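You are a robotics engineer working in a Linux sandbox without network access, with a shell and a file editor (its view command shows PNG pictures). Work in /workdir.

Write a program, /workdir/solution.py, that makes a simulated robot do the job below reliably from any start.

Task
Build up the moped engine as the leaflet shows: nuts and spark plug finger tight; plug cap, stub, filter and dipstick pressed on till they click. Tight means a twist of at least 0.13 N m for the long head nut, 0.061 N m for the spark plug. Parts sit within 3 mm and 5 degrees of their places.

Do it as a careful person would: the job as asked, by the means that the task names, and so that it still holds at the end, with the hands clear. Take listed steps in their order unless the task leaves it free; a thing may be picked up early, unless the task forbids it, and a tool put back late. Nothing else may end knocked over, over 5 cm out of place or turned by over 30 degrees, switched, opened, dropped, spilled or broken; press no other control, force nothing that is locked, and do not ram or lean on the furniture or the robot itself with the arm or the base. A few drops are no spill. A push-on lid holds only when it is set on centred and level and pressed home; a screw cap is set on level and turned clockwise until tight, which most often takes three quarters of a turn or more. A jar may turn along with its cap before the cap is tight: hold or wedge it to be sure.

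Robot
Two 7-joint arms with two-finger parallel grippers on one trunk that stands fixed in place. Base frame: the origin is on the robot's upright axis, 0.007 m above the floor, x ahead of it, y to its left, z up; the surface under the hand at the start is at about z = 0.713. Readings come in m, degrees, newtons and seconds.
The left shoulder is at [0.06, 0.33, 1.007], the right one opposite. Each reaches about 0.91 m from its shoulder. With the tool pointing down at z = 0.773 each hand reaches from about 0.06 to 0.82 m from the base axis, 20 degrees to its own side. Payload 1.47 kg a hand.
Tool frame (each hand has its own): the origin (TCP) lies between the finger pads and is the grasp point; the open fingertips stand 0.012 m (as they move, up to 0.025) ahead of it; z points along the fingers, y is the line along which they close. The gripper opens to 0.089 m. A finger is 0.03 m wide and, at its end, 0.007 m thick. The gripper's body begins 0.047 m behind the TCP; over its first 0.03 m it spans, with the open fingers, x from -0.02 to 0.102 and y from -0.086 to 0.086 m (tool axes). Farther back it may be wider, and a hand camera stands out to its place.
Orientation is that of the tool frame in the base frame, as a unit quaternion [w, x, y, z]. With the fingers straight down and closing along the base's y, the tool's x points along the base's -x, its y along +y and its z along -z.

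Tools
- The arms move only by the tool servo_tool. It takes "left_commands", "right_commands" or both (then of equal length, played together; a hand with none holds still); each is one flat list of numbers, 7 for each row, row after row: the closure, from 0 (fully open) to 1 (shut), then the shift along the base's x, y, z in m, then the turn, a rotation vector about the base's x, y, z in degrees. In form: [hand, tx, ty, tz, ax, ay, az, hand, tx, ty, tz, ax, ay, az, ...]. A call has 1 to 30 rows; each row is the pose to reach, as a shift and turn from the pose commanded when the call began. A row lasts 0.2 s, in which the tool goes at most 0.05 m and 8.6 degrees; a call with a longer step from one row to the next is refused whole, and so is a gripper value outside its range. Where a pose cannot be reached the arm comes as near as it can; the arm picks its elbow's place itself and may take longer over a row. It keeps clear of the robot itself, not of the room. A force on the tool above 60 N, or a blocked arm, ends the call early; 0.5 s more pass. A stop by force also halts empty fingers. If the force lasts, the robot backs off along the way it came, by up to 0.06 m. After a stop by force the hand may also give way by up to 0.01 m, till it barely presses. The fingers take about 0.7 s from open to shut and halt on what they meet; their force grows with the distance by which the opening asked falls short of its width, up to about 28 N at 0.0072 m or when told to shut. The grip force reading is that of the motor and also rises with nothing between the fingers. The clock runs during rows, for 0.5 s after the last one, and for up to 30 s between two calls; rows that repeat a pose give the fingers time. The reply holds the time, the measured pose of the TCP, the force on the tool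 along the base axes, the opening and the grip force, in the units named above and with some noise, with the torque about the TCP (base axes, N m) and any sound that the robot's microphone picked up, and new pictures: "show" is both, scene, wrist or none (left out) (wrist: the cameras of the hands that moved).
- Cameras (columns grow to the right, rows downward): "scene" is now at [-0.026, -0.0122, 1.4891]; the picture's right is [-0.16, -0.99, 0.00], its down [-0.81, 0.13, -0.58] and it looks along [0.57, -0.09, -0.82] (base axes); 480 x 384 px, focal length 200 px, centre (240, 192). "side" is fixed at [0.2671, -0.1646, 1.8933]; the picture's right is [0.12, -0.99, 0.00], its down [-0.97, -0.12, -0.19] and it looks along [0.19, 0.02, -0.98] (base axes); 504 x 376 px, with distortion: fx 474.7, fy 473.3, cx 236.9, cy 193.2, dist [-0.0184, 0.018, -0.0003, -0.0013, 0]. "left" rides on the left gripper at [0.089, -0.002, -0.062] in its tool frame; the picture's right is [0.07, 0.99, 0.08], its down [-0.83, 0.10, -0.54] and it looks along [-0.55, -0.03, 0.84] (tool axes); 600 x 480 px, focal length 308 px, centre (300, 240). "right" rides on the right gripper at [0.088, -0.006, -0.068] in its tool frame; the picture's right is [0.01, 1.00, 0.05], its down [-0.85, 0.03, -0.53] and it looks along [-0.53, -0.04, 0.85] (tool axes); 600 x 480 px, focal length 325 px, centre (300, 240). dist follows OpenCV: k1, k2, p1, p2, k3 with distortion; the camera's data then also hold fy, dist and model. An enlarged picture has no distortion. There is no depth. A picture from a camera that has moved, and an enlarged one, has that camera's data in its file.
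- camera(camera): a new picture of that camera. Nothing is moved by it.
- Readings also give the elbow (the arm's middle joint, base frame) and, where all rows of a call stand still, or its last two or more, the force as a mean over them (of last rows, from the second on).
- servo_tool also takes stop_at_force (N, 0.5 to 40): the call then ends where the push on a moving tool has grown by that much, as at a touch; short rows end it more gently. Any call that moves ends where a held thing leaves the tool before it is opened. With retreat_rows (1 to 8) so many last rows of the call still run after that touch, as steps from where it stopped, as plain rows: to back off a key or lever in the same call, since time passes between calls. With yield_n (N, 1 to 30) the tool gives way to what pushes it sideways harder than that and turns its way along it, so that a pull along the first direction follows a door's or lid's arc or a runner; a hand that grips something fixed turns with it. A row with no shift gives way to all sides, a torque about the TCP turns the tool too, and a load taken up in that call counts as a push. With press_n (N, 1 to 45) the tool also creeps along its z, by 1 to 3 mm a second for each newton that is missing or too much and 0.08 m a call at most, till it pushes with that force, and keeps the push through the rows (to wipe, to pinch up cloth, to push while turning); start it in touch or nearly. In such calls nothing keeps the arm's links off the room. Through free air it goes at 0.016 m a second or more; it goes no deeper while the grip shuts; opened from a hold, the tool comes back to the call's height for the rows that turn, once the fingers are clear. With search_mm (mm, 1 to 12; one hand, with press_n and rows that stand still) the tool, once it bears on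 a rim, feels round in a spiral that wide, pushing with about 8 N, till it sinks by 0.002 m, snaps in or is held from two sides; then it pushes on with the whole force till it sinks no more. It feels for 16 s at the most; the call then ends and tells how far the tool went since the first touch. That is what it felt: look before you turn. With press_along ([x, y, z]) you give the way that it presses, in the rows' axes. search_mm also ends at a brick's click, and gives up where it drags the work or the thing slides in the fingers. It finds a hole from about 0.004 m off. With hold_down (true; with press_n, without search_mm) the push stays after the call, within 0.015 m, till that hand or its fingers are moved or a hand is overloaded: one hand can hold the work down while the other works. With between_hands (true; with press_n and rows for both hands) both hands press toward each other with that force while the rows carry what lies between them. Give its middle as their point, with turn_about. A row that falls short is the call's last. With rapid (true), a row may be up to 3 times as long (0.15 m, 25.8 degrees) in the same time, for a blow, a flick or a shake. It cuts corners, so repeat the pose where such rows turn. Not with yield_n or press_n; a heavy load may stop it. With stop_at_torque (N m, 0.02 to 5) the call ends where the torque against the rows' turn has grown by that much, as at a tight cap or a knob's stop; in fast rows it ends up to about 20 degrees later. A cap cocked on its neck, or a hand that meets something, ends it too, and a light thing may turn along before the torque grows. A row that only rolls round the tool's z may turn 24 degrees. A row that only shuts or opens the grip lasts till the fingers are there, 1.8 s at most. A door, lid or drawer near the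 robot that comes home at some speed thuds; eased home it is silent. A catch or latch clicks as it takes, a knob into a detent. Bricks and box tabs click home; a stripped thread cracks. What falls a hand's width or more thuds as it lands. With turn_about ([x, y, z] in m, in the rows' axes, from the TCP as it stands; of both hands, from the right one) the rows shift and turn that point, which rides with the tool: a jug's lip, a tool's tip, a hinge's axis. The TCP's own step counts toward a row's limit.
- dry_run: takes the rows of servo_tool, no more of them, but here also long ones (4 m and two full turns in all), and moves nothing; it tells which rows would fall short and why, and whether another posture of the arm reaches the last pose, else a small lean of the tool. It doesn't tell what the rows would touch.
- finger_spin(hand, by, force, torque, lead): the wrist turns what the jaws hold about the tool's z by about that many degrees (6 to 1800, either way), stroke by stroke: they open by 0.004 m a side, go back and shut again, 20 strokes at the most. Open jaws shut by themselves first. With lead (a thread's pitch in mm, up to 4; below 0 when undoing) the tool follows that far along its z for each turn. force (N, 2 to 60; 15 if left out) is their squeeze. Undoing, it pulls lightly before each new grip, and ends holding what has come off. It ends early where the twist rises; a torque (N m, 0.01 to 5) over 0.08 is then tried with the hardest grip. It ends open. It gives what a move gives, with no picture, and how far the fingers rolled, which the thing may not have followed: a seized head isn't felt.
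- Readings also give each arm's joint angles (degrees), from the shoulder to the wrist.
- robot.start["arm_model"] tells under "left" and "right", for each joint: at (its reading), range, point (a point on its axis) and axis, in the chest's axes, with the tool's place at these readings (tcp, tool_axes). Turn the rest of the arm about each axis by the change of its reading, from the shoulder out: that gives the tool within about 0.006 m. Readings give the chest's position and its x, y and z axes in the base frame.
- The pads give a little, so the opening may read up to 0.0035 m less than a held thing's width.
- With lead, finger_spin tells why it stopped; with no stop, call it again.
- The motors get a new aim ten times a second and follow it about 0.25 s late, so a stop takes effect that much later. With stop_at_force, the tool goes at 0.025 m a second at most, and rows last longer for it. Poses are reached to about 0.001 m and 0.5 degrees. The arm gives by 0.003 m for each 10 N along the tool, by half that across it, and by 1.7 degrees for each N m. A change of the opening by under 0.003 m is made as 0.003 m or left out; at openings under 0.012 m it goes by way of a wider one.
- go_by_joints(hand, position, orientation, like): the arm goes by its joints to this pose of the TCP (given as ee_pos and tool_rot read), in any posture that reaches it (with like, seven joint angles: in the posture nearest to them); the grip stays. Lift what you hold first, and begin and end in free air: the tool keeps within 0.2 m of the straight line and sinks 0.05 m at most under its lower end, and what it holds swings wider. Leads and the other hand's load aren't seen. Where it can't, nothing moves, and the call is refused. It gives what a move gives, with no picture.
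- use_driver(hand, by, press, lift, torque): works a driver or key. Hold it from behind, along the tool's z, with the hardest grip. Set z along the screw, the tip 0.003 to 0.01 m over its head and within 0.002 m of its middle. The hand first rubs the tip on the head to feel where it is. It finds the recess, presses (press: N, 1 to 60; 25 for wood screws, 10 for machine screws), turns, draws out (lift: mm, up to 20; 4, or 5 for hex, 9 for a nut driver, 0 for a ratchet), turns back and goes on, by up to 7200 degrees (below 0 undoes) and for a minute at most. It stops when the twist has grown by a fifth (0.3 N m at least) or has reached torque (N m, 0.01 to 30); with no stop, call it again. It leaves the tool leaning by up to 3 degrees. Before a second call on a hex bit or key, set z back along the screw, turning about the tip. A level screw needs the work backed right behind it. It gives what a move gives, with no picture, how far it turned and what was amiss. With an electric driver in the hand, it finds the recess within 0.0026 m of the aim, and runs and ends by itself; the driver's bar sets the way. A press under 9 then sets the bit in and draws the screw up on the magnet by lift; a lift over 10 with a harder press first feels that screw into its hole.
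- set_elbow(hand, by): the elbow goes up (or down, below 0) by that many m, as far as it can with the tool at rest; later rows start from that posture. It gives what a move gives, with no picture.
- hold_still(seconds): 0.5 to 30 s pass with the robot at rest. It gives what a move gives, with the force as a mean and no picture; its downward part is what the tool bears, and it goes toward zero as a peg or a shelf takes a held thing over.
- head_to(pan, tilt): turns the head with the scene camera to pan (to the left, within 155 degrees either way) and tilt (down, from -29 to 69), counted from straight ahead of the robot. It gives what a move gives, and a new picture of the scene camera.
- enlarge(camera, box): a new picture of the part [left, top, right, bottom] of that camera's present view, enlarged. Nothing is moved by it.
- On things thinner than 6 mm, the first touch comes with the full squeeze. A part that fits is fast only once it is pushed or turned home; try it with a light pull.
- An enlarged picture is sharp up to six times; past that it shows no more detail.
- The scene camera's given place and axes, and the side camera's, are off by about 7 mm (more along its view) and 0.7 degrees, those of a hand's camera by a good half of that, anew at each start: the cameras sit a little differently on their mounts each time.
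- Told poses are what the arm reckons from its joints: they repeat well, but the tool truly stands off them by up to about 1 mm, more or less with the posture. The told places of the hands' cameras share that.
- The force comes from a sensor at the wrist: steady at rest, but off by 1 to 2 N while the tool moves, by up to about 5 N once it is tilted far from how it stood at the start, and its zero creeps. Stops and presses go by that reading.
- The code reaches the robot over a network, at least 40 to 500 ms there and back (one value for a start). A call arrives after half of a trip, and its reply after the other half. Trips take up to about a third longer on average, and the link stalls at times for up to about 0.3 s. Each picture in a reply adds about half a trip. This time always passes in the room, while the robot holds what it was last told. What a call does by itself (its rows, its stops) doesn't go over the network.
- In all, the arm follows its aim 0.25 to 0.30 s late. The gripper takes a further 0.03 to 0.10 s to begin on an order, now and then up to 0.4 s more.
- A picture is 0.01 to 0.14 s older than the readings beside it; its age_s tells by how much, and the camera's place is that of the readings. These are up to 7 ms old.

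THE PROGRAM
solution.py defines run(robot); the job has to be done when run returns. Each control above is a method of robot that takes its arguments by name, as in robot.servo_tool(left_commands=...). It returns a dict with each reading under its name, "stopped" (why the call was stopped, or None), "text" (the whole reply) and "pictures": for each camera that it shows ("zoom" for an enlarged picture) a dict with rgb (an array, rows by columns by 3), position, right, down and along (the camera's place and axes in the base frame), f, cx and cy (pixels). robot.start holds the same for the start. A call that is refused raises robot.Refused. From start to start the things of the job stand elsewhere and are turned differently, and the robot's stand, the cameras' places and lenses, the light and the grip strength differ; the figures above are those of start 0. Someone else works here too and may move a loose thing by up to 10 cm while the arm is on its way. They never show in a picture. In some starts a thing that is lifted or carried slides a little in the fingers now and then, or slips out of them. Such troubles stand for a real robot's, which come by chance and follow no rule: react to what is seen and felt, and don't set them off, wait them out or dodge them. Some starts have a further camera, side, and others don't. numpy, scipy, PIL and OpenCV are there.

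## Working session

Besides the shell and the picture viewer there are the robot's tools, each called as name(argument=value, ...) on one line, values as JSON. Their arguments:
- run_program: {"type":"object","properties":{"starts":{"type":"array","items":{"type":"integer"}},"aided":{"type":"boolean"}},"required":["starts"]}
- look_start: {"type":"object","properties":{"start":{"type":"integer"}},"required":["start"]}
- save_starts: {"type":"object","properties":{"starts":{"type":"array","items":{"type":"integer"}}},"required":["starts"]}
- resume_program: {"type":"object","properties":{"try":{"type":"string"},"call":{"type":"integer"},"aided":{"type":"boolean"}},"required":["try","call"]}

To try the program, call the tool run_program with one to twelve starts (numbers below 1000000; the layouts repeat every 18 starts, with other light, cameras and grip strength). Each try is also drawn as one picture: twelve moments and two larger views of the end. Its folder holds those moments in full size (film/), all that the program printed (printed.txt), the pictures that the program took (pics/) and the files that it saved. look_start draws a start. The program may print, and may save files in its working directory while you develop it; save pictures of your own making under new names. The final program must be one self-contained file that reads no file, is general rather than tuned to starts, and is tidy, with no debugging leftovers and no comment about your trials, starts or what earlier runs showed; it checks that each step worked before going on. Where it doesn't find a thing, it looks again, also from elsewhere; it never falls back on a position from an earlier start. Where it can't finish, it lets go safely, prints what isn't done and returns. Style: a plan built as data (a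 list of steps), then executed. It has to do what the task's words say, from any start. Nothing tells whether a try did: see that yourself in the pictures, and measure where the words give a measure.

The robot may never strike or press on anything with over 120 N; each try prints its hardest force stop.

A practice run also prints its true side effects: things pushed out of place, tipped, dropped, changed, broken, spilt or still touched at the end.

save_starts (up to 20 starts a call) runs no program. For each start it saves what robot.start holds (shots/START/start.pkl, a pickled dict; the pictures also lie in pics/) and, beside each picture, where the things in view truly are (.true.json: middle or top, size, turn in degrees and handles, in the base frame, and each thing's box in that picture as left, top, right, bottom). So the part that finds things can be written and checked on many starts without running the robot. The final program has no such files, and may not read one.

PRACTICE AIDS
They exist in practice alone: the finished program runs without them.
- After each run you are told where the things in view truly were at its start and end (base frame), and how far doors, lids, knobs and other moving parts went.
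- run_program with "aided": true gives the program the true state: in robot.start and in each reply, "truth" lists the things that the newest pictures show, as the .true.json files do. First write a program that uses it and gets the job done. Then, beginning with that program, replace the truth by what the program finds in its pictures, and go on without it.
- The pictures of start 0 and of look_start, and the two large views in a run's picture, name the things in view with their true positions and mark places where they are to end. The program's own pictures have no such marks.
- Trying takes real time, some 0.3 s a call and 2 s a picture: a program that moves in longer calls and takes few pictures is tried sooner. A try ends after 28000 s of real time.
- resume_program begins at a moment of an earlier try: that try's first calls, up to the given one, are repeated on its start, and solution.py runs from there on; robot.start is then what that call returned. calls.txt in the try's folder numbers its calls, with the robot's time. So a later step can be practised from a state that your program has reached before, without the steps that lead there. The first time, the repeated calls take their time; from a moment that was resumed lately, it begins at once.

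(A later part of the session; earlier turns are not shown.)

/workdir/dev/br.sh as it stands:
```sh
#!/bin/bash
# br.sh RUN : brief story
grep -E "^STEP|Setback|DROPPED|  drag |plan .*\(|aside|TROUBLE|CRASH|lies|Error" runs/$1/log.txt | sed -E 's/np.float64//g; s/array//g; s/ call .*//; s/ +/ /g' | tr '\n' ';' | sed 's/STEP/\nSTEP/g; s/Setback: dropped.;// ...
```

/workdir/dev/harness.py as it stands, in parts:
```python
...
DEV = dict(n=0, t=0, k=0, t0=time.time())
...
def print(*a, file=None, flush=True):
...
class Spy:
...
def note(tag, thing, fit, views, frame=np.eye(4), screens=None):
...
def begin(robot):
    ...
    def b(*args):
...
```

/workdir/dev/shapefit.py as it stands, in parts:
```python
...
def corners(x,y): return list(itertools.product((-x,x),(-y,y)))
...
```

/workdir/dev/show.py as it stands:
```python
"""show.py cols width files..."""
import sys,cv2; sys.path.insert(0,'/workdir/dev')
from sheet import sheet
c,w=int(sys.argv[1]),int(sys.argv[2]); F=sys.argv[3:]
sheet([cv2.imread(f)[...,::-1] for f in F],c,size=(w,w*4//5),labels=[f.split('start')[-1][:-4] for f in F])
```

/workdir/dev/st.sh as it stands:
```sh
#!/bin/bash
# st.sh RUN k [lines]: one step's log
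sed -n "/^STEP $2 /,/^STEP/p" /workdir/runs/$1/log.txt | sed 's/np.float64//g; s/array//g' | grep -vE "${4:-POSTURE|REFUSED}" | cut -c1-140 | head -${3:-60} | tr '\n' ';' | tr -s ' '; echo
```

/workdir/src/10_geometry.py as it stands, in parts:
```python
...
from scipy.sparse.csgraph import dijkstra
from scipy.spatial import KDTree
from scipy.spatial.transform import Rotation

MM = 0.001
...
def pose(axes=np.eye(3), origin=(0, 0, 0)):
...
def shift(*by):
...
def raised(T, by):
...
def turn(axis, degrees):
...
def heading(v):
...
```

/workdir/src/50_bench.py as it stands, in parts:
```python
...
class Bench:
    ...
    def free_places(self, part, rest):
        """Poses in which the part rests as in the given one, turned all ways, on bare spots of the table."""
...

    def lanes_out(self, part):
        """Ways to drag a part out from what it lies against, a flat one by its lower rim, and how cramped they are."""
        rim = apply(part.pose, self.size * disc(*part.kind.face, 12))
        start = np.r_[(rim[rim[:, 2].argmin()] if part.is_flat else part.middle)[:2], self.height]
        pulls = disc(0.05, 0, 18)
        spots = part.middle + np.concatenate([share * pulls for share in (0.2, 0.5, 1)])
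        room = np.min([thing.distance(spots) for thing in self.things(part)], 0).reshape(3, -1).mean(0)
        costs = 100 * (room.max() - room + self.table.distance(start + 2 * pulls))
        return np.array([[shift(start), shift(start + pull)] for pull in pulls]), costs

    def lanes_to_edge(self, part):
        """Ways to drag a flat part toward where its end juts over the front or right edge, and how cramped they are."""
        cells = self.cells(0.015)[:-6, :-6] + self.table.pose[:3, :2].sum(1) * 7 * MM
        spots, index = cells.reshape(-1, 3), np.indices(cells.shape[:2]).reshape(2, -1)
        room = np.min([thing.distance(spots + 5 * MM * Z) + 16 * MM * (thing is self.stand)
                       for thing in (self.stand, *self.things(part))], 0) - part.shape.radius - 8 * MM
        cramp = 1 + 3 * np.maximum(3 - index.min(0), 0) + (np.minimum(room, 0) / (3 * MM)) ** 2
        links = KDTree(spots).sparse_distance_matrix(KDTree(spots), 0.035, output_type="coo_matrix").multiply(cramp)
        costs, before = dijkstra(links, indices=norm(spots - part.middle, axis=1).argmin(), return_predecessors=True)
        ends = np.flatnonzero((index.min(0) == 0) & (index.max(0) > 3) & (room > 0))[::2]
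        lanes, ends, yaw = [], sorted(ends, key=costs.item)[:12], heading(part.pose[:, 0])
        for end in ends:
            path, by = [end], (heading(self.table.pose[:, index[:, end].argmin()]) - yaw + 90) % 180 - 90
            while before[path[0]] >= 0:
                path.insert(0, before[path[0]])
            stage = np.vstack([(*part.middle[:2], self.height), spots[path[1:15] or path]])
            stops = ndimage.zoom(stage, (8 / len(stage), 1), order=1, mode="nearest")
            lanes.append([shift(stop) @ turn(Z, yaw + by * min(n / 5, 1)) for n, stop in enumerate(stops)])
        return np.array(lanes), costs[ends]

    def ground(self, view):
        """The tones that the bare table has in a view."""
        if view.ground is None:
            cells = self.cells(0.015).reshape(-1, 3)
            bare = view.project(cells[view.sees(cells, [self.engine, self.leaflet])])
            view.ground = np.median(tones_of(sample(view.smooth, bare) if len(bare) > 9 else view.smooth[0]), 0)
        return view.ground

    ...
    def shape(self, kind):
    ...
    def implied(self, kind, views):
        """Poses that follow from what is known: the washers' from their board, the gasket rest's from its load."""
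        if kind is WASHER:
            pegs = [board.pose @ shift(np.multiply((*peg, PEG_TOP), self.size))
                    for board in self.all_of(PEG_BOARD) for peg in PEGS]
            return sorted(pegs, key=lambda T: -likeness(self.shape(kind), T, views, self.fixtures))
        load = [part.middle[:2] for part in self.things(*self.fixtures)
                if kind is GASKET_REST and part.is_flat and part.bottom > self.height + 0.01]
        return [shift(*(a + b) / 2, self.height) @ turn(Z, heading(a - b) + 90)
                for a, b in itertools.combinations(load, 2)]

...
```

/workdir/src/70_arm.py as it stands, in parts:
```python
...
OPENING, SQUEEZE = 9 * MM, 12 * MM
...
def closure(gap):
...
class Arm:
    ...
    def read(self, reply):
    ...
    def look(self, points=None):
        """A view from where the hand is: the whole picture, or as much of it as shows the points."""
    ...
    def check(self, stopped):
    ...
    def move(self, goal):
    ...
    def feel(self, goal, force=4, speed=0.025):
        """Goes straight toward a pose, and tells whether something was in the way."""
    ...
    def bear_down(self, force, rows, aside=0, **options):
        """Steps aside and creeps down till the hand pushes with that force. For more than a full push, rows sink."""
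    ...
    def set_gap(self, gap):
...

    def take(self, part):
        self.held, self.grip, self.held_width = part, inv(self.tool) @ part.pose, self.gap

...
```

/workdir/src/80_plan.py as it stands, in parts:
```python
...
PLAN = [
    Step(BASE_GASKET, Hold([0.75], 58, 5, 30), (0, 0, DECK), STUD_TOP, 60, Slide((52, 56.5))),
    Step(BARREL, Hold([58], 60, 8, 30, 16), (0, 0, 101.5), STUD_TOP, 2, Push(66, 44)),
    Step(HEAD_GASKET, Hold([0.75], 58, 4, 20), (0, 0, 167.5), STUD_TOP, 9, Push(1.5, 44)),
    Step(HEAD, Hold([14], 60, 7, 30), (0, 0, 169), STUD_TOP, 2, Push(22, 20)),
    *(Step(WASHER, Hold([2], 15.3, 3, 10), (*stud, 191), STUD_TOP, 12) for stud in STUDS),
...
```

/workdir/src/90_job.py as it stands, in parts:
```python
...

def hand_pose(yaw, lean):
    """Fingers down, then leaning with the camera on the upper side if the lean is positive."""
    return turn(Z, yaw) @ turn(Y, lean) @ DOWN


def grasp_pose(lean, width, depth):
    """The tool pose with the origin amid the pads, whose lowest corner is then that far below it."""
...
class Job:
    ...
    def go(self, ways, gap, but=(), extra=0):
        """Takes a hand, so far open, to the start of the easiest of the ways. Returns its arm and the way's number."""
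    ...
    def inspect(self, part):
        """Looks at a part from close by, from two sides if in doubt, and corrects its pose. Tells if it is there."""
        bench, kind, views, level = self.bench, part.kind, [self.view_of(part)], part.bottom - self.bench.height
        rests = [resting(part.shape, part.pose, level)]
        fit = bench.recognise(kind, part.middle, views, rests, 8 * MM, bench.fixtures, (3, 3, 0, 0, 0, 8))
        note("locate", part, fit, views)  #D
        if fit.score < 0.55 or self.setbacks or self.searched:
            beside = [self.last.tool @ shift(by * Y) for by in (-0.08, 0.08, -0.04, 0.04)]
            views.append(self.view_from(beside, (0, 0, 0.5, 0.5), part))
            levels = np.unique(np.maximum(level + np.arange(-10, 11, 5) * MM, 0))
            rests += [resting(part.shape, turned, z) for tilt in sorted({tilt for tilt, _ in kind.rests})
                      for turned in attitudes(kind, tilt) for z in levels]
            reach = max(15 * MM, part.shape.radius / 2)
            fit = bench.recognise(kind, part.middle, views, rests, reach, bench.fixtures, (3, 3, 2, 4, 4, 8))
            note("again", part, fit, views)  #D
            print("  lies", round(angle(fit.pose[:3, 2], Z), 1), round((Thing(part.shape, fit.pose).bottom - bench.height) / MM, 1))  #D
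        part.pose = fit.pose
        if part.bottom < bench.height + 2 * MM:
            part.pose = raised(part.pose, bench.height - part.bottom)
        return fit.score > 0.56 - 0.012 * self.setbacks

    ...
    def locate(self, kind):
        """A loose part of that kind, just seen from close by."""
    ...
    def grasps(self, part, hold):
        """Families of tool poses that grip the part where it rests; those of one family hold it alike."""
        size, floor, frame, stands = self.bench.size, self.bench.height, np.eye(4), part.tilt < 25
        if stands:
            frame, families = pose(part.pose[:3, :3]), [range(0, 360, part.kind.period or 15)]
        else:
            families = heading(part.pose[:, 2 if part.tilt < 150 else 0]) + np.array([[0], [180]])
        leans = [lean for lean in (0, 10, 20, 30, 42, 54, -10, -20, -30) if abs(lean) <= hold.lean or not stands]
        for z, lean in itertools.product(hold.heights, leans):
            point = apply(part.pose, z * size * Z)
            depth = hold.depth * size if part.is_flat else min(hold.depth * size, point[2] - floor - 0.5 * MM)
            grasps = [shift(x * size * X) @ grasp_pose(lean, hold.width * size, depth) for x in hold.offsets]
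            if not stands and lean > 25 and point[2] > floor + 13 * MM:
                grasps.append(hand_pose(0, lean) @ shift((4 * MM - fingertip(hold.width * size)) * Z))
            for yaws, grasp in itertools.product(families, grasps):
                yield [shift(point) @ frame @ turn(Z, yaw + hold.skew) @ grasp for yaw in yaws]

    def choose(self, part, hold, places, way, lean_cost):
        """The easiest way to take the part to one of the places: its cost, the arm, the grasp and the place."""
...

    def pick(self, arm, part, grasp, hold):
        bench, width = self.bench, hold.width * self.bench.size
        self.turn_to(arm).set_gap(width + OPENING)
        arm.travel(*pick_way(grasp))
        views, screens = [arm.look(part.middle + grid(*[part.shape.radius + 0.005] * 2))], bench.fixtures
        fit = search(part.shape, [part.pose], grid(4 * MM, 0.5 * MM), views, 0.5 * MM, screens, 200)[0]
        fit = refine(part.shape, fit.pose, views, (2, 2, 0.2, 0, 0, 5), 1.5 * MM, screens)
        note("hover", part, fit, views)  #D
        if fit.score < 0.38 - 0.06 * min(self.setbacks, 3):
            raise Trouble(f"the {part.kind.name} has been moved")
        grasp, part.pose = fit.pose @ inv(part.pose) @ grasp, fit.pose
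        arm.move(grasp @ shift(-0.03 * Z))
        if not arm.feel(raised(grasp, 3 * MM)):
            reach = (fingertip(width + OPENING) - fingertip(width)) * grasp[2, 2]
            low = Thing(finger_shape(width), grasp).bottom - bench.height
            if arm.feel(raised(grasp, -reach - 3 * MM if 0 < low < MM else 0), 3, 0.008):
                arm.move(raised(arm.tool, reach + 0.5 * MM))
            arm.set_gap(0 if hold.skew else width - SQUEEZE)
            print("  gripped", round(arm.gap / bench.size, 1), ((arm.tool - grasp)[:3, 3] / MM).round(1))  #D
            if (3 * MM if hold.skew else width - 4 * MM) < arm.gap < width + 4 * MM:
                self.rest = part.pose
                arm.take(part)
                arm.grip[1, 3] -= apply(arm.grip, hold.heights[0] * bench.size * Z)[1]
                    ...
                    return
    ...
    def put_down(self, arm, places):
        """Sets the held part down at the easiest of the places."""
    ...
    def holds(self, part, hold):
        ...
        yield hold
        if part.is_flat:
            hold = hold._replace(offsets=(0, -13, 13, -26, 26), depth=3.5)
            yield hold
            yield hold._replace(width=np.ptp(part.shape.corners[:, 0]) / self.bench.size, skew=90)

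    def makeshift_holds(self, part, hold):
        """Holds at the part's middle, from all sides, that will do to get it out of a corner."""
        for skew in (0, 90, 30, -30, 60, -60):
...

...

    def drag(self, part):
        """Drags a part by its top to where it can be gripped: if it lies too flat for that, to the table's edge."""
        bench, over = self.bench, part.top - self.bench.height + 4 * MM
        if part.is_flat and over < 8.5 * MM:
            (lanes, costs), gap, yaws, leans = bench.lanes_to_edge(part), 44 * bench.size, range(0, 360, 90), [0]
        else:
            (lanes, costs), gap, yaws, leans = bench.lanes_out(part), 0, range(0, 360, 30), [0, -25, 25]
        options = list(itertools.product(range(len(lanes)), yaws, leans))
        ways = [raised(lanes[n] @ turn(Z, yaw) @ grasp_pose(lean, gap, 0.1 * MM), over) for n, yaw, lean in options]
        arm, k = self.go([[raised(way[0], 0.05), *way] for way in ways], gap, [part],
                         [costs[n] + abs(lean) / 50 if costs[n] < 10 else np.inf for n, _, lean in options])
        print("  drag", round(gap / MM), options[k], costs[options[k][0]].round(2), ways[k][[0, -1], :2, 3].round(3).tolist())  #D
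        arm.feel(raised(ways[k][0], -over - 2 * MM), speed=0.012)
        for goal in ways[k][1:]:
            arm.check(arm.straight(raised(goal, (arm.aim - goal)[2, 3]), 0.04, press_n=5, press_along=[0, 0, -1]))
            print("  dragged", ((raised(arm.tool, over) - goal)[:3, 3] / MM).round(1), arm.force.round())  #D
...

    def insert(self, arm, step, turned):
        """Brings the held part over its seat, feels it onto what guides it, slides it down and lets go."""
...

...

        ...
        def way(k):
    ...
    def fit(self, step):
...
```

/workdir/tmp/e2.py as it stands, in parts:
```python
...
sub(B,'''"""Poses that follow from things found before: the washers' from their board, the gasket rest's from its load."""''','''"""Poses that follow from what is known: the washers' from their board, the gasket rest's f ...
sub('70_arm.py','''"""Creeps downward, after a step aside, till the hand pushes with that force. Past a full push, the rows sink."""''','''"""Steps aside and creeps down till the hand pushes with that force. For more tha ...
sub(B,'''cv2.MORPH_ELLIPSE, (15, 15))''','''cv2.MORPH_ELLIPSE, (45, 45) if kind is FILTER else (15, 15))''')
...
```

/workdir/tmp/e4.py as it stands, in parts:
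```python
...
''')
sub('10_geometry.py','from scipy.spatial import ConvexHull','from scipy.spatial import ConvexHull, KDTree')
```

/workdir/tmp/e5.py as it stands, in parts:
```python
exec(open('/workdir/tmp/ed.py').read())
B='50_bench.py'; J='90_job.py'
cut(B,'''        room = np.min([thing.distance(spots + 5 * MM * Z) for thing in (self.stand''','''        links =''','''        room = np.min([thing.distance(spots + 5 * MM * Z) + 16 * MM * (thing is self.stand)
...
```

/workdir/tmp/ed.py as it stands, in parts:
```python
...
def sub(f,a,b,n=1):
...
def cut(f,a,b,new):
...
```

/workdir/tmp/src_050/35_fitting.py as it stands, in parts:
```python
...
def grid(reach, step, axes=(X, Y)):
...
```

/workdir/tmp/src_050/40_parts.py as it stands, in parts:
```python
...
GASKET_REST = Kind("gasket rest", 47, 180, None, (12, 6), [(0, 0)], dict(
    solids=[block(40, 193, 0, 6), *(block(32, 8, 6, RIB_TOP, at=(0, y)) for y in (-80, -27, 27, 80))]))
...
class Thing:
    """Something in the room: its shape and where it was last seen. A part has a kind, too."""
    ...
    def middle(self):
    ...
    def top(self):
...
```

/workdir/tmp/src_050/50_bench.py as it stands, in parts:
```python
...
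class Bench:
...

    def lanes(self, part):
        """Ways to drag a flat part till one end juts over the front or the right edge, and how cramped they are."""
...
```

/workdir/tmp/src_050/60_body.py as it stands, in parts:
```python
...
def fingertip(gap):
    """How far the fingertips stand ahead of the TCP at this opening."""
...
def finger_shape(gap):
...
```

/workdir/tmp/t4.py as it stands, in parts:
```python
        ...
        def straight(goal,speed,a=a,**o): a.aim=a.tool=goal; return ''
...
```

```bash
cd /workdir && cat > dev/m_pinch.py <<'EOF'
def run(robot):
    job = begin(robot); b = job.bench; step = PLAN[0]; hold = step.hold
    part = job.locate(step.kind); places = b.free_places(part, part.pose)[:24]
    cost, arm, grasp, place = job.choose(part, hold, raised(places, 0.01), pick_way, 0.6)
    job.pick(arm, part, grasp, hold); job.put_down(arm, places); job.setbacks = 1
    for name, lean, roll, force, width, off in [('plain', 0, 0, 0, 58, 0), ('press3', 0, 0, 3, 58, 0), ('press10', 0, 0, 10, 58, 0), ('lean20', 20, 0, 5, 58, 0), ('lean45', 45, 0, 5, 58, 0), ('press25', 0, 0, 25, 58, 0), ('rim', 45, 0, 5, 9, 24.5)]:
        part = job.locate(step.kind); w = width * b.size
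        G = [shift(*part.middle[:2], b.height) @ turn(Z, heading(part.pose[:, 0]) + y) @ shift(off * b.size * Y) @ grasp_pose(lean, w + 4 * MM, 0.1 * MM) for y in (0, 180)]
        arm, k = job.go([[raised(g, 0.05), raised(g, 0.005)] for g in G], w + 5 * MM, [part]); g = G[k]
        arm.move(raised(g, 0.006)); arm.feel(raised(g, -0.005), 3, 0.005)
        def rep(t): print('  ', name, t, ((arm.tool - g)[:3, 3] / MM).round(1), arm.force.round(), round(arm.gap / b.size, 1))
        rep('touch')
        if force:
            arm.bear_down(force, 8); rep('pressed'); arm.closure = closure(max(w - SQUEEZE, 0)); arm.bear_down(force, 8)
        else: arm.set_gap(w - SQUEEZE)
        rep('shut'); arm.move(raised(arm.tool, 0.012)); rep('lifted')
        note(name, part, None, [arm.look(part.middle + grid(0.05, 0.05))]); print('  TRUE', [(t['centre'], t.get('tilt')) for t in DEV['truth'] if 'base' in t['name']], round(b.height, 4))
        arm.set_gap(w + OPENING); arm.move(raised(g, 0.05))
EOF
python dev/build.py dev/m_pinch.py
```

```text
(no output)
```

run_program(starts=[19], aided=true)

```text
start 19: the program ran to its end; ended at 386 s after 187 calls; force stops 0; side effects: none; picture: runs/052_start19/film.png
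truly, at the start (base frame, m): base gasket middle [0.307, 0.076, 0.733], turned 108.0 degrees; finned cylinder barrel middle [0.43, 0.151, 0.749], turned -53.0 degrees; copper head gasket middle [0.307, 0.188, 0.733], turned 70.0 degrees; cylinder head middle [0.513, 0.287, 0.732], turned 152.0 degrees; thick washer middle [0.271, -0.206, 0.734], turned -57.0 degrees; thick washer middle [0.275, -0.253, 0.734], turned 84.0 degrees; thick washer middle [0.278, -0.3, 0.734], turned -103.0 degrees; thick washer middle [0.282, -0.348, 0.734], turned -70.0 degrees; long head nut middle [0.561, -0.231, 0.722], turned 142.0 degrees; long head nut middle [0.314, -0.019, 0.722], turned 25.0 degrees; long head nut middle [0.605, -0.21, 0.722], turned 96.0 degrees; long head nut middle [0.537, -0.176, 0.722], turned -124.0 degrees; spark plug middle [0.575, -0.01, 0.724], turned 72.0 degrees; spark plug cap middle [0.55, 0.094, 0.726], turned -102.0 degrees; intake stub middle [0.244, -0.037, 0.73], turned 101.0 degrees; air filter middle [0.581, -0.101, 0.739], turned 18.0 degrees
truly, at the end (base frame, m): base gasket middle [0.664, 0.225, 0.716], turned 166.0 degrees; finned cylinder barrel middle [0.43, 0.151, 0.749], turned -53.0 degrees; copper head gasket middle [0.307, 0.188, 0.733], turned 70.0 degrees; cylinder head middle [0.513, 0.287, 0.732], turned 152.0 degrees; thick washer middle [0.271, -0.206, 0.734], turned -57.0 degrees; thick washer middle [0.275, -0.253, 0.734], turned 84.0 degrees; thick washer middle [0.278, -0.3, 0.734], turned -103.0 degrees; thick washer middle [0.282, -0.348, 0.734], turned -70.0 degrees; long head nut middle [0.561, -0.231, 0.722], turned 142.0 degrees; long head nut middle [0.314, -0.019, 0.722], turned 25.0 degrees; long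 head nut middle [0.605, -0.21, 0.722], turned 96.0 degrees; long head nut middle [0.537, -0.176, 0.722], turned -124.0 degrees; spark plug middle [0.575, -0.01, 0.724], turned 72.0 degrees; spark plug cap middle [0.55, 0.094, 0.726], turned -102.0 degrees; intake stub middle [0.244, -0.037, 0.73], turned 101.0 degrees; air filter middle [0.581, -0.101, 0.739], turned 18.0 degrees
```

```bash
cd /workdir && grep -v -E "locate|again|lies" runs/052_start19/log.txt | cut -c1-150 | tail -60
```

```text
  [50] row 13 (right hand): F
  felt engine 0.5
  camera off -0.6
  camera off -0.9
survey 51 108.8 1.04 [0.4267 0.0329 0.7162] 21
  n0061_002_hover 0.85 [-1.1 -1.1  1.1] 
  gripped 58.0 [ 0.3 -0.   0. ]
  n0067_003_grip 0.87 [-0.6  0.1  0.1] [-0.2 -0.   0.4]
  n0071_004_grip 0.90 [ 0.   0.4 -0.2] [-0.1 -0.1  0.1]
  [72] row 16 (left hand): F
  [84] row 9 (left hand): F
   plain touch [-0.1  0.  -0.6] [0. 0. 0.] 62.8
   plain shut [ 1.8 -1.   3.7] [ 0. -0.  5.] 46.5
   plain lifted [-0.3  0.2 11. ] [ 0.  1. -0.] 46.1
  TRUE [([0.663, 0.228, 0.716], 0)] 0.7162
  [99] row 11 (left hand): F
   press3 touch [-0.3 -0.1 -0.9] [0. 0. 0.] 62.8
   press3 pressed [-0.2 -0.2 -1. ] [-1.  0.  3.] 63.0
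   press3 shut [ 0.5 -0.2  3.5] [0. 0. 3.] 46.9
   press3 lifted [-0.2 -0.1 14.1] [ 0.  0. -1.] 46.9
  TRUE [([0.663, 0.227, 0.716], 0)] 0.7162
  [115] row 9 (left hand): F
   press10 touch [ 0.3 -0.2 -1.1] [0. 0. 1.] 63.4
   press10 pressed [2.8 0.  0.1] [-2.  0.  9.] 58.3
   press10 shut [ 2.8 -1.1  4. ] [ 0. -0. 10.] 43.2
  [118] row 1 (left hand): the held thing left the tool
   press10 lifted [ 3.  -1.  15.7] [ 0.  0. -0.] 46.5
  TRUE [([0.664, 0.227, 0.716], 0)] 0.7162
  [133] row 9 (left hand): F
   lean20 touch [ 0.6  0.6 -0.9] [0. 0. 0.] 63.0
   lean20 pressed [ 0.8 -0.4 -1.3] [-1.  1.  5.] 63.4
   lean20 shut [ 1.7 -1.5  0.3] [ 1. -0.  5.] 57.7
   lean20 lifted [-0.6 -0.2  7.5] [ 0. -0. -1.] 57.7
  TRUE [([0.663, 0.226, 0.723], 0)] 0.7162
  [149] row 12 (left hand): F
   lean45 touch [-0.3 -0.2 -1.1] [0. 0. 1.] 63.0
   lean45 pressed [-0.  -0.1 -1.3] [-2.  0.  5.] 63.4
   lean45 shut [ 0.4  0.7 -0.1] [-0.  0.  5.] 58.0
   lean45 lifted [0.1 0.8 8.8] [ 0.  0. -0.] 58.0
  TRUE [([0.663, 0.226, 0.725], 1)] 0.7162
  [165] row 11 (left hand): F
   press25 touch [ 0.2 -0.5 -1. ] [0. 0. 0.] 63.4
   press25 pressed [ 6.2 -2.4 -1.2] [-7.  1. 20.] 61.8
   press25 shut [ 7.8 -2.9  3.4] [-2. -1. 26.] 44.6
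   press25 lifted [ 4.5 -1.3  4. ] [ 2. -1. 10.] 43.8
  TRUE [([0.664, 0.225, 0.716], 0)] 0.7162
  [181] row 9 (left hand): F
   rim touch [-0.4 -0.3 -1. ] [ 0. -0.  0.] 13.8
   rim pressed [-0.3 -0.4 -1.1] [-2.  1.  5.] 13.8
   rim shut [ 0.1 -1.  -1.4] [-0. -0.  5.] 8.8
   rim lifted [-0.3 -0.1  6.7] [ 0. -0. -0.] 8.8
  TRUE [([0.663, 0.224, 0.724], 0)] 0.7162
```

```bash
cd /workdir && bash dev/st.sh 051_start32 0 60 | cut -c600-2300; python dev/show.py 3 500 $(ls runs/051_start32/n01*hover.jpg | head -3)
```

```text
.491, 0.143, 0.72 ])), ((0.77), ([0.486, 0.145, 0.728])), ((0.25), ([0.544, 0.129, 0.713]))]; n0138_006_locate 0.62 [ 2.8 -0.4 0. ] ; n0141_007_again 0.91 [ 2.8 -0.8 -4.4] ; lies 3.3 0.2; plan 0 None; plan 0 ((0.37), 'left', 13, 10, ([-17., 0., 5.])); n0144_008_hover 0.90 [0.3 2.1 0.6] ; [146] row 6 (left hand): F;Setback: the fingers did not get the base gasket.; n0153_009_locate 0.93 [-0.2 -1.2 0. ] ; n0158_010_again 0.88 [-0.3 -0.9 -0.8] ; lies 4.8 -1.3; plan 0 None; plan 0 ((0.27), 'left', 14, 10, ([-17., 0., 5.])); n0163_011_hover 0.84 [-0.6 -1.6 -0. ] ; [165] row 6 (left hand): F;Setback: the fingers did not get the base gasket.; n0169_012_locate 0.86 [ 0.4 -0.5 0. ] ; n0172_013_again 0.85 [ 0.4 -0.3 -0.6] ; lies 3.4 0.5; plan 0 None; plan 0 ((0.19), 'left', 13, 10, ([ 4., -0., 5.])); n0175_014_hover 0.86 [-0.2 0.5 0.5] ; [178] row 3 (left hand): F; gripped 46.1 [ 0.4 -0.5 5.7];Setback: the fingers did not get the base gasket.; n0230_015_locate 0.33 [-0.9 -2. 0. ] ; n0233_016_again 0.86 [ 0.3 -0.1 -12.7] ; lies 3.4 0.4; plan 0 None; plan 0 ((0.19), 'left', 13, 10, ([-4., -0., 5.])); n0236_017_hover 0.84 [-0.3 0.5 0.5] ; [239] row 3 (left hand): F; gripped 46.1 [-0.1 -0.5 5.7];Setback: the fingers did not get the base gasket.;TROUBLE gave up [([0.497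, 0.143, 0.715], 4)];STEP 1 cylinder barrel call 244 t 572.2 real 765;
```

View /workdir/tmp/a.png

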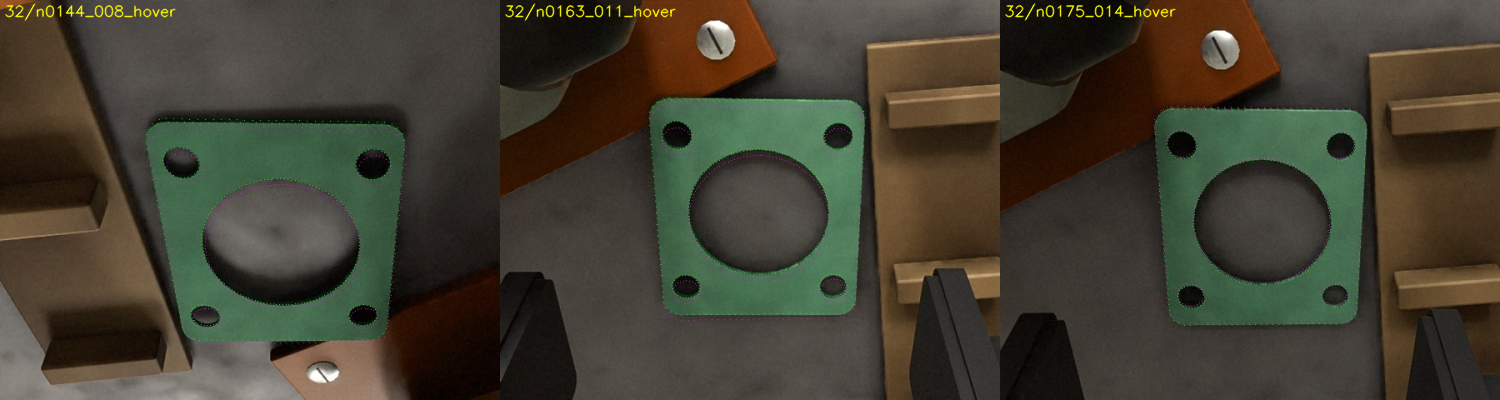

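```bash
cd /workdir && cat > tmp/e6.py <<'EOF'
exec(open('/workdir/tmp/ed.py').read())
B='50_bench.py'; J='90_job.py'
cut(B,'''    def lanes_to_edge(self, part):''','''    def ground(self''','')
sub('10_geometry.py','from scipy.spatial import KDTree\n','')
sub(B,'def lanes_out(','def lanes(')
cut(B,'''        load = [part.middle''','''        return [shift(*(a + b)''','''        load = [part.middle[:2] for part in self.parts if kind is GASKET_REST and part.is_flat and not self.racks]
''')
sub(B,"""Poses that follow from what is known: the washers' from their board, the gasket rest's from its load.""","""Poses that follow from others: the washers' from their board; at first, the gasket rest's from its load.""")
cut(J,'''    def drag(self, part):''','''    def insert(self''','''    def drag(self, part):
        """Drags a part out of a tight spot, with the shut fingers on its top."""
        over = part.top - self.bench.height + 4 * MM
        options = list(itertools.product(zip(*self.bench.lanes(part)), range(0, 360, 30), (0, -25, 25)))
        ways = [raised(lane @ turn(Z, yaw) @ grasp_pose(lean, 0, 0.1 * MM), over) for (lane, _), yaw, lean in options]
        arm, k = self.go([[raised(way[0], 0.05), *way] for way in ways], 0, [part],
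                         [cost + abs(lean) / 50 for (_, cost), _, lean in options])
        pull = ways[k][1] @ inv(ways[k][0])
        print("  drag", options[k][1:], (pull[:2, 3] / MM).round())  #D
        arm.feel(raised(ways[k][0], -over - 2 * MM), speed=0.012)
        arm.check(arm.straight(pull @ arm.aim, 0.03, press_n=5, press_along=[0, 0, -1]))
        part.pose = pull @ part.pose
        arm.move(raised(arm.tool, 0.05))

''')
cut(J,'''        if part.is_flat:
            hold = hold._replace(offsets''','''    def makeshift_holds''','''        if part.is_flat:
            for depth, lean in ((3.5, hold.lean), (PINCH, 42)):
                hold = hold._replace(offsets=(0, -13, 13, -22, 22), depth=depth, lean=lean)
                yield hold
                yield hold._replace(width=np.ptp(part.shape.corners[:, 0]) / self.bench.size, skew=90)

''')
sub(J,'''        leans = [lean for lean in (0, 10, 20, 30, 42, 54, -10, -20, -30) if abs(lean) <= hold.lean or not stands]
''','''        least, most = 30 if hold.depth == PINCH else 0, hold.lean if stands else 90
        leans = [lean for lean in (0, 10, 20, 30, 42, 54, -10, -20, -30) if least <= abs(lean) <= most]
''')
sub(J,'''def hand_pose(yaw, lean):''','''# The depth of a hold that pinches a gasket up from the table, with the corners of leaning fingers.
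PINCH = 0.25


def hand_pose(yaw, lean):''')
cut(J,'''            reach = (fingertip(width + OPENING)''','''            print("  gripped"''','''            self.shut_on(arm, grasp, hold)
''')
sub(J,'''    def pick(self, arm, part, grasp, hold):''','''    def shut_on(self, arm, grasp, hold):
        """Takes the fingers the last bit down, feeling for the table if they are to end close to it, and shuts them."""
        width = hold.width * self.bench.size
        reach = (fingertip(width + OPENING) - fingertip(width)) * grasp[2, 2]
        is_low = 0 < Thing(finger_shape(width), grasp).bottom - self.bench.height < MM or hold.depth == PINCH
        if arm.feel(raised(grasp, -reach - 3 * MM if is_low else 0), 3, 0.008):
            if hold.depth == PINCH:
                return arm.pinch(width - SQUEEZE)
            arm.move(raised(arm.tool, reach + 0.5 * MM))
        arm.set_gap(0 if hold.skew else width - SQUEEZE)

    def pick(self, arm, part, grasp, hold):''')
sub('70_arm.py','''    def take(self, part):''','''    def pinch(self, gap):
        """Shuts the fingers while they bear lightly on what is below them."""
        self.bear_down(5, 8)
        self.closure = closure(gap)
        self.bear_down(5, 8)

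    def take(self, part):''')
sub(J,'''        part.pose = fit.pose
        if part.bottom < bench.height + 2 * MM:''','''        part.pose = fit.pose
        if part.is_flat and part.tilt < 2.5:
            part.pose = shift(part.pose[:3, 3]) @ turn(Z, heading(part.pose[:, 0]))
        if part.bottom < bench.height + 2 * MM:''')
sub(J,'''(3 * MM if hold.skew else width - 4 * MM) < arm.gap''','''(3 * MM if hold.skew and not part.is_flat else width - 4 * MM) < arm.gap''')
EOF
python tmp/e6.py; OMP_NUM_THREADS=1 python tmp/t4.py; python dev/build.py dev/m_gask.py
```

```text
050_start23 tilt 15; plan 0 None; plan 0 ((0.31), 'left', 17, 10, array([16., -0.,  6.])); picked 2
050_start21 tilt 15; plan 0 None; plan 0 None; plan 90 ((0.42), 'left', 5, 10, array([ 0., -5.,  3.])); picked 2
050_start19 tilt 4; plan 0 None; plan 0 None; plan 90 ((0.17), 'left', 14, 10, array([0., 4., 3.])); picked 3
050_start19 tilt 0; plan 0 None; plan 0 None; plan 90 None; plan 0 ((0.7), 'right', 30, 30, array([ 3., -0., 12.])); picked 2
050_start25 tilt 14; plan 0 None; plan 0 None; plan 90 ((0.2), 'right', 14, 0, array([ 0., -0.,  1.])); picked 3
050_start26 tilt 18; plan 0 None; plan 0 None; plan 90 ((0.36), 'left', 8, 10, array([0., 9., 2.])); picked 2
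050_start28 tilt 1; plan 0 None; drag (270, -25) [-0. 50.]; plan 0 ((0.26), 'left', 10, 10, array([-0.,  0., 15.])); picked 4
```

run_program(starts=[27,32,35,26,24], aided=true)

```text
start 27: the program ran to its end; ended at 961 s after 481 calls; force stops 0; side effects: none; picture: runs/053_start27/film.png
truly, at the start (base frame, m): base gasket middle [0.493, -0.323, 0.743], turned 100.0 degrees; finned cylinder barrel middle [0.472, 0.03, 0.758], turned -175.0 degrees; copper head gasket middle [0.467, -0.219, 0.743], turned -80.0 degrees; cylinder head middle [0.723, 0.374, 0.741], turned -146.0 degrees; thick washer middle [0.587, 0.368, 0.743], turned 53.0 degrees; thick washer middle [0.565, 0.326, 0.743], turned 40.0 degrees; thick washer middle [0.542, 0.285, 0.743], turned 63.0 degrees; thick washer middle [0.522, 0.245, 0.743], turned -114.0 degrees; long head nut middle [0.76, -0.297, 0.732], turned -63.0 degrees; long head nut middle [0.571, -0.408, 0.732], turned 64.0 degrees; long head nut middle [0.433, -0.454, 0.732], turned 154.0 degrees; long head nut middle [0.73, -0.485, 0.732], turned 46.0 degrees; spark plug middle [0.441, -0.128, 0.734], turned -9.0 degrees; spark plug cap middle [0.724, -0.363, 0.735], turned 16.0 degrees; intake stub middle [0.451, -0.05, 0.74], turned -164.0 degrees; air filter middle [0.655, -0.264, 0.748], turned 157.0 degrees
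truly, at the end (base frame, m): base gasket middle [0.632, 0.007, 0.826], turned 84.0 degrees; finned cylinder barrel middle [0.632, 0.008, 0.86], turned -96.0 degrees; copper head gasket middle [0.632, 0.008, 0.893], turned 83.0 degrees; cylinder head middle [0.723, 0.374, 0.741], turned -146.0 degrees; thick washer middle [0.587, 0.368, 0.743], turned 53.0 degrees; thick washer middle [0.565, 0.326, 0.743], turned 40.0 degrees; thick washer middle [0.542, 0.285, 0.743], turned 63.0 degrees; thick washer middle [0.522, 0.245, 0.743], turned -114.0 degrees; long head nut middle [0.76, -0.297, 0.732], turned -63.0 degrees; long head nut middle [0.571, -0.408, 0.732], turned 64.0 degrees; long head nut middle [0.433, -0.454, 0.732], turned 154.0 degrees; long head nut middle [0.73, -0.485, 0.732], turned 46.0 degrees; spark plug middle [0.441, -0.128, 0.734], turned -9.0 degrees; spark plug cap middle [0.724, -0.363, 0.735], turned 16.0 degrees; intake stub middle [0.451, -0.05, 0.74], turned -164.0 degrees; air filter middle [0.655, -0.264, 0.748], turned 157.0 degrees

start 32: the program ran to its end; ended at 727 s after 319 calls; force stops 0; side effects: none; picture: runs/053_start32/film.png
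truly, at the start (base frame, m): base gasket middle [0.443, 0.157, 0.728], turned 63.0 degrees; finned cylinder barrel middle [0.384, 0.432, 0.744], turned -21.0 degrees; copper head gasket middle [0.467, 0.254, 0.728], turned 80.0 degrees; cylinder head middle [0.545, 0.335, 0.727], turned -7.0 degrees; thick washer middle [0.402, -0.2, 0.729], turned 96.0 degrees; thick washer middle [0.393, -0.245, 0.729], turned 67.0 degrees; thick washer middle [0.382, -0.289, 0.729], turned -121.0 degrees; thick washer middle [0.373, -0.336, 0.729], turned 94.0 degrees; long head nut middle [0.47, -0.285, 0.718], turned 136.0 degrees; long head nut middle [0.434, -0.323, 0.718], turned 175.0 degrees; long head nut middle [0.395, -0.067, 0.718], turned 17.0 degrees; long head nut middle [0.461, -0.209, 0.718], turned -136.0 degrees; spark plug middle [0.744, -0.413, 0.72], turned 104.0 degrees; spark plug cap middle [0.56, -0.371, 0.721], turned -83.0 degrees; intake stub middle [0.615, -0.088, 0.731], turned -172.0 degrees; air filter middle [0.452, -0.417, 0.734], turned -77.0 degrees
truly, at the end (base frame, m): base gasket middle [0.546, 0.048, 0.813], turned 94.0 degrees; finned cylinder barrel middle [0.546, 0.048, 0.847], turned 94.0 degrees; copper head gasket middle [0.546, 0.048, 0.881], turned 94.0 degrees; cylinder head middle [0.545, 0.335, 0.727], turned -7.0 degrees; thick washer middle [0.402, -0.2, 0.729], turned 96.0 degrees; thick washer middle [0.393, -0.245, 0.729], turned 67.0 degrees; thick washer middle [0.382, -0.289, 0.729], turned -121.0 degrees; thick washer middle [0.373, -0.336, 0.729], turned 94.0 degrees; long head nut middle [0.47, -0.285, 0.718], turned 136.0 degrees; long head nut middle [0.434, -0.323, 0.718], turned 175.0 degrees; long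 head nut middle [0.395, -0.067, 0.718], turned 17.0 degrees; long head nut middle [0.461, -0.209, 0.718], turned -136.0 degrees; spark plug middle [0.744, -0.413, 0.72], turned 104.0 degrees; spark plug cap middle [0.56, -0.371, 0.721], turned -83.0 degrees; intake stub middle [0.615, -0.088, 0.731], turned -172.0 degrees; air filter middle [0.452, -0.417, 0.734], turned -77.0 degrees

start 35: the program ran to its end; ended at 764 s after 365 calls; force stops 0; side effects: none; picture: runs/053_start35/film.png
truly, at the start (base frame, m): base gasket middle [0.304, 0.164, 0.738], turned 97.0 degrees; finned cylinder barrel middle [0.441, -0.262, 0.757], turned -90.0 degrees; copper head gasket middle [0.315, 0.064, 0.738], turned -82.0 degrees; cylinder head middle [0.452, 0.315, 0.739], turned 67.0 degrees; thick washer middle [0.324, -0.316, 0.741], turned -97.0 degrees; thick washer middle [0.331, -0.364, 0.741], turned -60.0 degrees; thick washer middle [0.337, -0.413, 0.741], turned 101.0 degrees; thick washer middle [0.343, -0.46, 0.741], turned -84.0 degrees; long head nut middle [0.32, -0.242, 0.729], turned -118.0 degrees; long head nut middle [0.601, -0.302, 0.729], turned -176.0 degrees; long head nut middle [0.507, -0.52, 0.729], turned -16.0 degrees; long head nut middle [0.379, -0.23, 0.729], turned 23.0 degrees; spark plug middle [0.54, 0.198, 0.763], turned -136.0 degrees; spark plug cap middle [0.501, -0.291, 0.732], turned 79.0 degrees; intake stub middle [0.608, -0.517, 0.737], turned -103.0 degrees; air filter middle [0.561, -0.24, 0.746], turned -13.0 degrees
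truly, at the end (base frame, m): base gasket middle [0.445, -0.013, 0.828], turned 90.0 degrees; finned cylinder barrel middle [0.445, -0.013, 0.864], turned -90.0 degrees; copper head gasket middle [0.446, -0.013, 0.899], turned -90.0 degrees; cylinder head middle [0.452, 0.315, 0.739], turned 67.0 degrees; thick washer middle [0.324, -0.316, 0.741], turned -97.0 degrees; long head nut middle [0.32, -0.242, 0.729], turned -118.0 degrees; long head nut middle [0.601, -0.302, 0.729], turned -176.0 degrees; long head nut middle [0.507, -0.52, 0.729], turned -16.0 degrees; long head nut middle [0.379, -0.23, 0.729], turned 23.0 degrees; spark plug middle [0.542, 0.197, 0.763], turned -135.0 degrees; spark plug cap middle [0.501, -0.291, 0.732], turned 79.0 degrees; intake stub middle [0.608, -0.517, 0.737], turned -103.0 degrees; air filter middle [0.561, -0.24, 0.746], turned -13.0 degrees; oil dipstick middle [0.255, -0.09, 0.733], turned 169.0 degrees; drilled wooden block middle [0.531, 0.161, 0.731], turned 82.0 degrees; gasket rest middle [0.244, 0.115, 0.729], turned -120.0 degrees

start 26: the program ran to its end; ended at 730 s after 304 calls; force stops 0; side effects: none; picture: runs/053_start26/film.png
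truly, at the start (base frame, m): base gasket middle [0.41, 0.363, 0.739], turned -96.0 degrees; finned cylinder barrel middle [0.523, 0.327, 0.756], turned 93.0 degrees; copper head gasket middle [0.414, 0.248, 0.739], turned 87.0 degrees; cylinder head middle [0.688, 0.414, 0.739], turned -91.0 degrees; thick washer middle [0.455, -0.105, 0.741], turned -122.0 degrees; thick washer middle [0.433, -0.148, 0.741], turned -111.0 degrees; thick washer middle [0.411, -0.188, 0.741], turned -119.0 degrees; thick washer middle [0.39, -0.231, 0.741], turned -129.0 degrees; long head nut middle [0.594, -0.147, 0.729], turned 135.0 degrees; long head nut middle [0.614, -0.208, 0.729], turned -72.0 degrees; long head nut middle [0.403, -0.031, 0.729], turned 80.0 degrees; long head nut middle [0.355, -0.168, 0.729], turned -156.0 degrees; spark plug middle [0.341, 0.186, 0.731], turned 35.0 degrees; spark plug cap middle [0.654, 0.031, 0.733], turned 143.0 degrees; intake stub middle [0.345, 0.048, 0.737], turned 53.0 degrees; air filter middle [0.605, -0.067, 0.746], turned -120.0 degrees
truly, at the end (base frame, m): base gasket middle [0.536, 0.13, 0.826], turned -88.0 degrees; finned cylinder barrel middle [0.537, 0.13, 0.86], turned 92.0 degrees; copper head gasket middle [0.538, 0.13, 0.895], turned 91.0 degrees; cylinder head middle [0.688, 0.414, 0.739], turned -91.0 degrees; thick washer middle [0.455, -0.105, 0.741], turned -122.0 degrees; thick washer middle [0.433, -0.148, 0.741], turned -111.0 degrees; thick washer middle [0.411, -0.188, 0.741], turned -119.0 degrees; thick washer middle [0.39, -0.231, 0.741], turned -129.0 degrees; long head nut middle [0.594, -0.147, 0.729], turned 135.0 degrees; long head nut middle [0.614, -0.208, 0.729], turned -72.0 degrees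; long head nut middle [0.403, -0.031, 0.729], turned 80.0 degrees; long head nut middle [0.355, -0.168, 0.729], turned -156.0 degrees; spark plug middle [0.341, 0.186, 0.731], turned 35.0 degrees; spark plug cap middle [0.654, 0.031, 0.733], turned 143.0 degrees; intake stub middle [0.345, 0.048, 0.737], turned 53.0 degrees; air filter middle [0.605, -0.067, 0.746], turned -120.0 degrees

start 24: the program ran to its end; ended at 697 s after 337 calls; force stops 0; side effects: none; picture: runs/053_start24/film.png
truly, at the start (base frame, m): base gasket middle [0.409, 0.309, 0.73], turned -71.0 degrees; finned cylinder barrel middle [0.361, 0.17, 0.748], turned 145.0 degrees; copper head gasket middle [0.386, 0.417, 0.73], turned 114.0 degrees; cylinder head middle [0.547, 0.326, 0.73], turned -109.0 degrees; thick washer middle [0.342, -0.02, 0.732], turned 70.0 degrees; thick washer middle [0.332, -0.065, 0.732], turned -117.0 degrees; thick washer middle [0.32, -0.11, 0.732], turned 63.0 degrees; thick washer middle [0.31, -0.156, 0.732], turned -105.0 degrees; long head nut middle [0.408, -0.158, 0.721], turned -26.0 degrees; long head nut middle [0.399, 0.016, 0.721], turned -127.0 degrees; long head nut middle [0.604, 0.037, 0.721], turned 3.0 degrees; long head nut middle [0.586, -0.059, 0.721], turned -63.0 degrees; spark plug middle [0.648, 0.122, 0.722], turned 84.0 degrees; spark plug cap middle [0.566, -0.351, 0.724], turned 99.0 degrees; intake stub middle [0.345, 0.055, 0.729], turned -118.0 degrees; air filter middle [0.674, -0.23, 0.737], turned -112.0 degrees
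truly, at the end (base frame, m): base gasket middle [0.504, 0.127, 0.817], turned 88.0 degrees; finned cylinder barrel middle [0.504, 0.128, 0.852], turned 88.0 degrees; copper head gasket middle [0.504, 0.127, 0.886], turned 88.0 degrees; cylinder head middle [0.547, 0.326, 0.73], turned -109.0 degrees; thick washer middle [0.342, -0.02, 0.732], turned 70.0 degrees; thick washer middle [0.332, -0.065, 0.732], turned -117.0 degrees; thick washer middle [0.32, -0.11, 0.732], turned 63.0 degrees; thick washer middle [0.31, -0.156, 0.732], turned -105.0 degrees; long head nut middle [0.408, -0.158, 0.721], turned -26.0 degrees; long head nut middle [0.399, 0.016, 0.721], turned -127.0 degrees; long head nut middle [0.604, 0.037, 0.721], turned 3.0 degrees; long head nut middle [0.586, -0.059, 0.721], turned -63.0 degrees; spark plug middle [0.648, 0.122, 0.722], turned 84.0 degrees; spark plug cap middle [0.566, -0.351, 0.724], turned 99.0 degrees; intake stub middle [0.345, 0.055, 0.729], turned -118.0 degrees; air filter middle [0.674, -0.23, 0.737], turned -112.0 degrees
```

```bash
cd /workdir && for r in runs/053*; do echo "== $r"; bash dev/br.sh ${r#runs/} 900; done
```

```text
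== runs/053_start24
STEP 0 base gasket; plan 0 ((0.15), 'left', 10, 10, ([0., 0., 3.])); DROPPED 23 [0.418 0.311 0.089]; lies 5.4 -1.6; lies 0.2 -0.1; plan 90 ((0.76), 'left', 30, 30, ([ 0., -34., 10.])); DROPPED 44 [0.462 0.331 0.091]; lies 0.5 0.2; plan 90 ((0.97), 'left', 30, 30, ([ 0., 11., 10.]));
STEP 2 copper head gasket; plan 0 ((0.31), 'left', 20, 20, ([-7., 0., 7.])); DROPPED 114 [0.391 0.419 0.179]; lies 0.8 0.1; lies 14.5 0.3; plan 0 ((0.58), 'left', 5, 20, ([7., 0., 7.])); DROPPED 57 [0.343 0.397 0.099]; lies 14.6 0.2; plan 0 ((0.58), 'left', 5, 20, ([7., 0., 7.]));
== runs/053_start26
STEP 0 base gasket; plan 0 ((0.18), 'left', 10, 10, ([ 0., -0., 3.])); DROPPED 43 [0.452 0.332 0.142]; lies 17.5 0.4; plan 90 ((0.35), 'left', 7, 10, ([ 0., -18., 3.])); DROPPED 38 [0.43 0.334 0.096]; lies 16.8 -0.2; plan 90 ((0.43), 'left', 17, 0, ([-0., 22., -0.]));
STEP 2 copper head gasket; plan 0 ((0.16), 'left', 0, 0, ([0., 0., 2.])); DROPPED 72 [0.424 0.244 0.138]; lies 0.6 14.5; plan 0 ((0.14), 'left', 0, 0, ([ 0., -0., 2.])); DROPPED 26 [0.43 0.24 0.092]; lies 0.3 15.4; plan 0 ((0.16), 'left', 0, 0, ([-0., -0., 2.]));
== runs/053_start27
STEP 0 base gasket; plan 0 ((0.25), 'right', 10, 10, ([ 0., -0., 4.])); DROPPED 98 [ 0.568 -0.252 0.106]; lies 7.8 6.1; lies 14.1 0.1; plan 90 ((0.4), 'right', 6, 20, ([ 0., -4., 5.])); DROPPED 102 [ 0.61 -0.204 0.101]; lies 3.9 0.9; plan 0 ((0.46), 'right', 8, 10, ([-17., 0., 5.]));Setback: the base gasket slipped out.; lies 0.5 -0.0; plan 0 ((0.74), 'right', 30, 30, ([-12., 0., 13.]));
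STEP 2 copper head gasket; plan 0 ((0.28), 'left', 10, 10, ([ 3., -0., 5.])); DROPPED 86 [ 0.47 -0.224 0.153]; lies 4.4 0.8; lies 0.2 -0.1; plan 0 ((0.57), 'right', 30, 30, ([12., -0., 13.])); DROPPED 46 [ 0.411 -0.249 0.089]; lies 0.3 -0.5; plan 0 ((0.58), 'right', 30, 30, ([12., 0., 13.]));Setback: the copper head gasket slipped out.; lies 2.5 3.7; lies 0.0 0.5; plan 90 ((0.99), 'right', 30, 30, ([-0., 11., 12.]));Setback: the copper head gasket has been moved.; lies 0.2 -0.0; plan 90 ((0.93), 'right', 30, 30, ([-0., 11., 12.]));Setback: the copper head gasket slipped out.; lies 0.1 0.0; lies 0.3 -0.1; plan 0 ((0.58), 'right', 30, 30, ([10., -0., 13.]));Setback: the copper head gasket slipped out.; lies 0.1 0.5; plan 0 ((0.63), 'right', 30, 30, ([-10., -0., 13.]));
== runs/053_start32
STEP 0 base gasket; plan 0 ((0.16), 'left', 0, 0, ([0., 0., 1.])); DROPPED 129 [0.481 0.143 0.19 ]; lies 10.7 0.5; plan 0 ((0.37), 'left', 26, 20, ([-21., -0., 7.])); DROPPED 3 [0.497 0.14 0.119]; lies 14.4 0.1; plan 90 ((0.83), 'left', 33, 30, ([ -0., -33., 11.]));Setback: the fingers did not get the base gasket.; lies 5.4 -0.2; plan 0 ((0.6), 'left', 35, 30, ([5., 0., 9.]));
STEP 2 copper head gasket; plan 0 ((0.11), 'left', 0, 0, ([0., 0., 2.])); DROPPED 66 [0.51 0.203 0.165]; lies 0.4 -0.1; plan 0 ((0.42), 'left', 30, 30, ([12., -0., 13.])); DROPPED 73 [0.541 0.179 0.113]; lies 0.1 -0.2; plan 0 ((0.47), 'left', 30, 30, ([12., 0., 13.]));
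== runs/053_start35
STEP 0 base gasket; plan 0 ((0.2), 'right', 10, 10, ([-0., -0., 3.])); DROPPED 130 [0.381 0.131 0.173]; lies 0.5 -0.7; plan 0 ((0.78), 'left', 30, 30, ([13., -0., 12.])); DROPPED 84 [0.455 0.134 0.047]; lies 0.2 -0.4; plan 0 ((0.64), 'left', 30, 30, ([-34., -0., 12.]));
STEP 2 copper head gasket; plan 0 ((0.04), 'right', 0, 0, ([-0., 0., 1.])); DROPPED 21 [0.327 0.07 0.086]; lies 11.8 -1.2; plan 90 ((0.21), 'right', 3, 10, ([-0., 19., 3.])); DROPPED 25 [0.348 0.067 0.141]; lies 0.4 4.6; plan 0 ((0.07), 'right', 0, 0, ([-0., -0., 1.]));Setback: the fingers did not get the copper head gasket.; lies 0.2 4.6; plan 0 ((0.13), 'right', 10, 10, ([-2., -0., 4.]));Setback: the copper head gasket slipped out.; lies 2.2 -0.3; lies 0.2 0.4; plan 0 ((0.66), 'left', 30, 30, ([-13., 0., 12.]));
```

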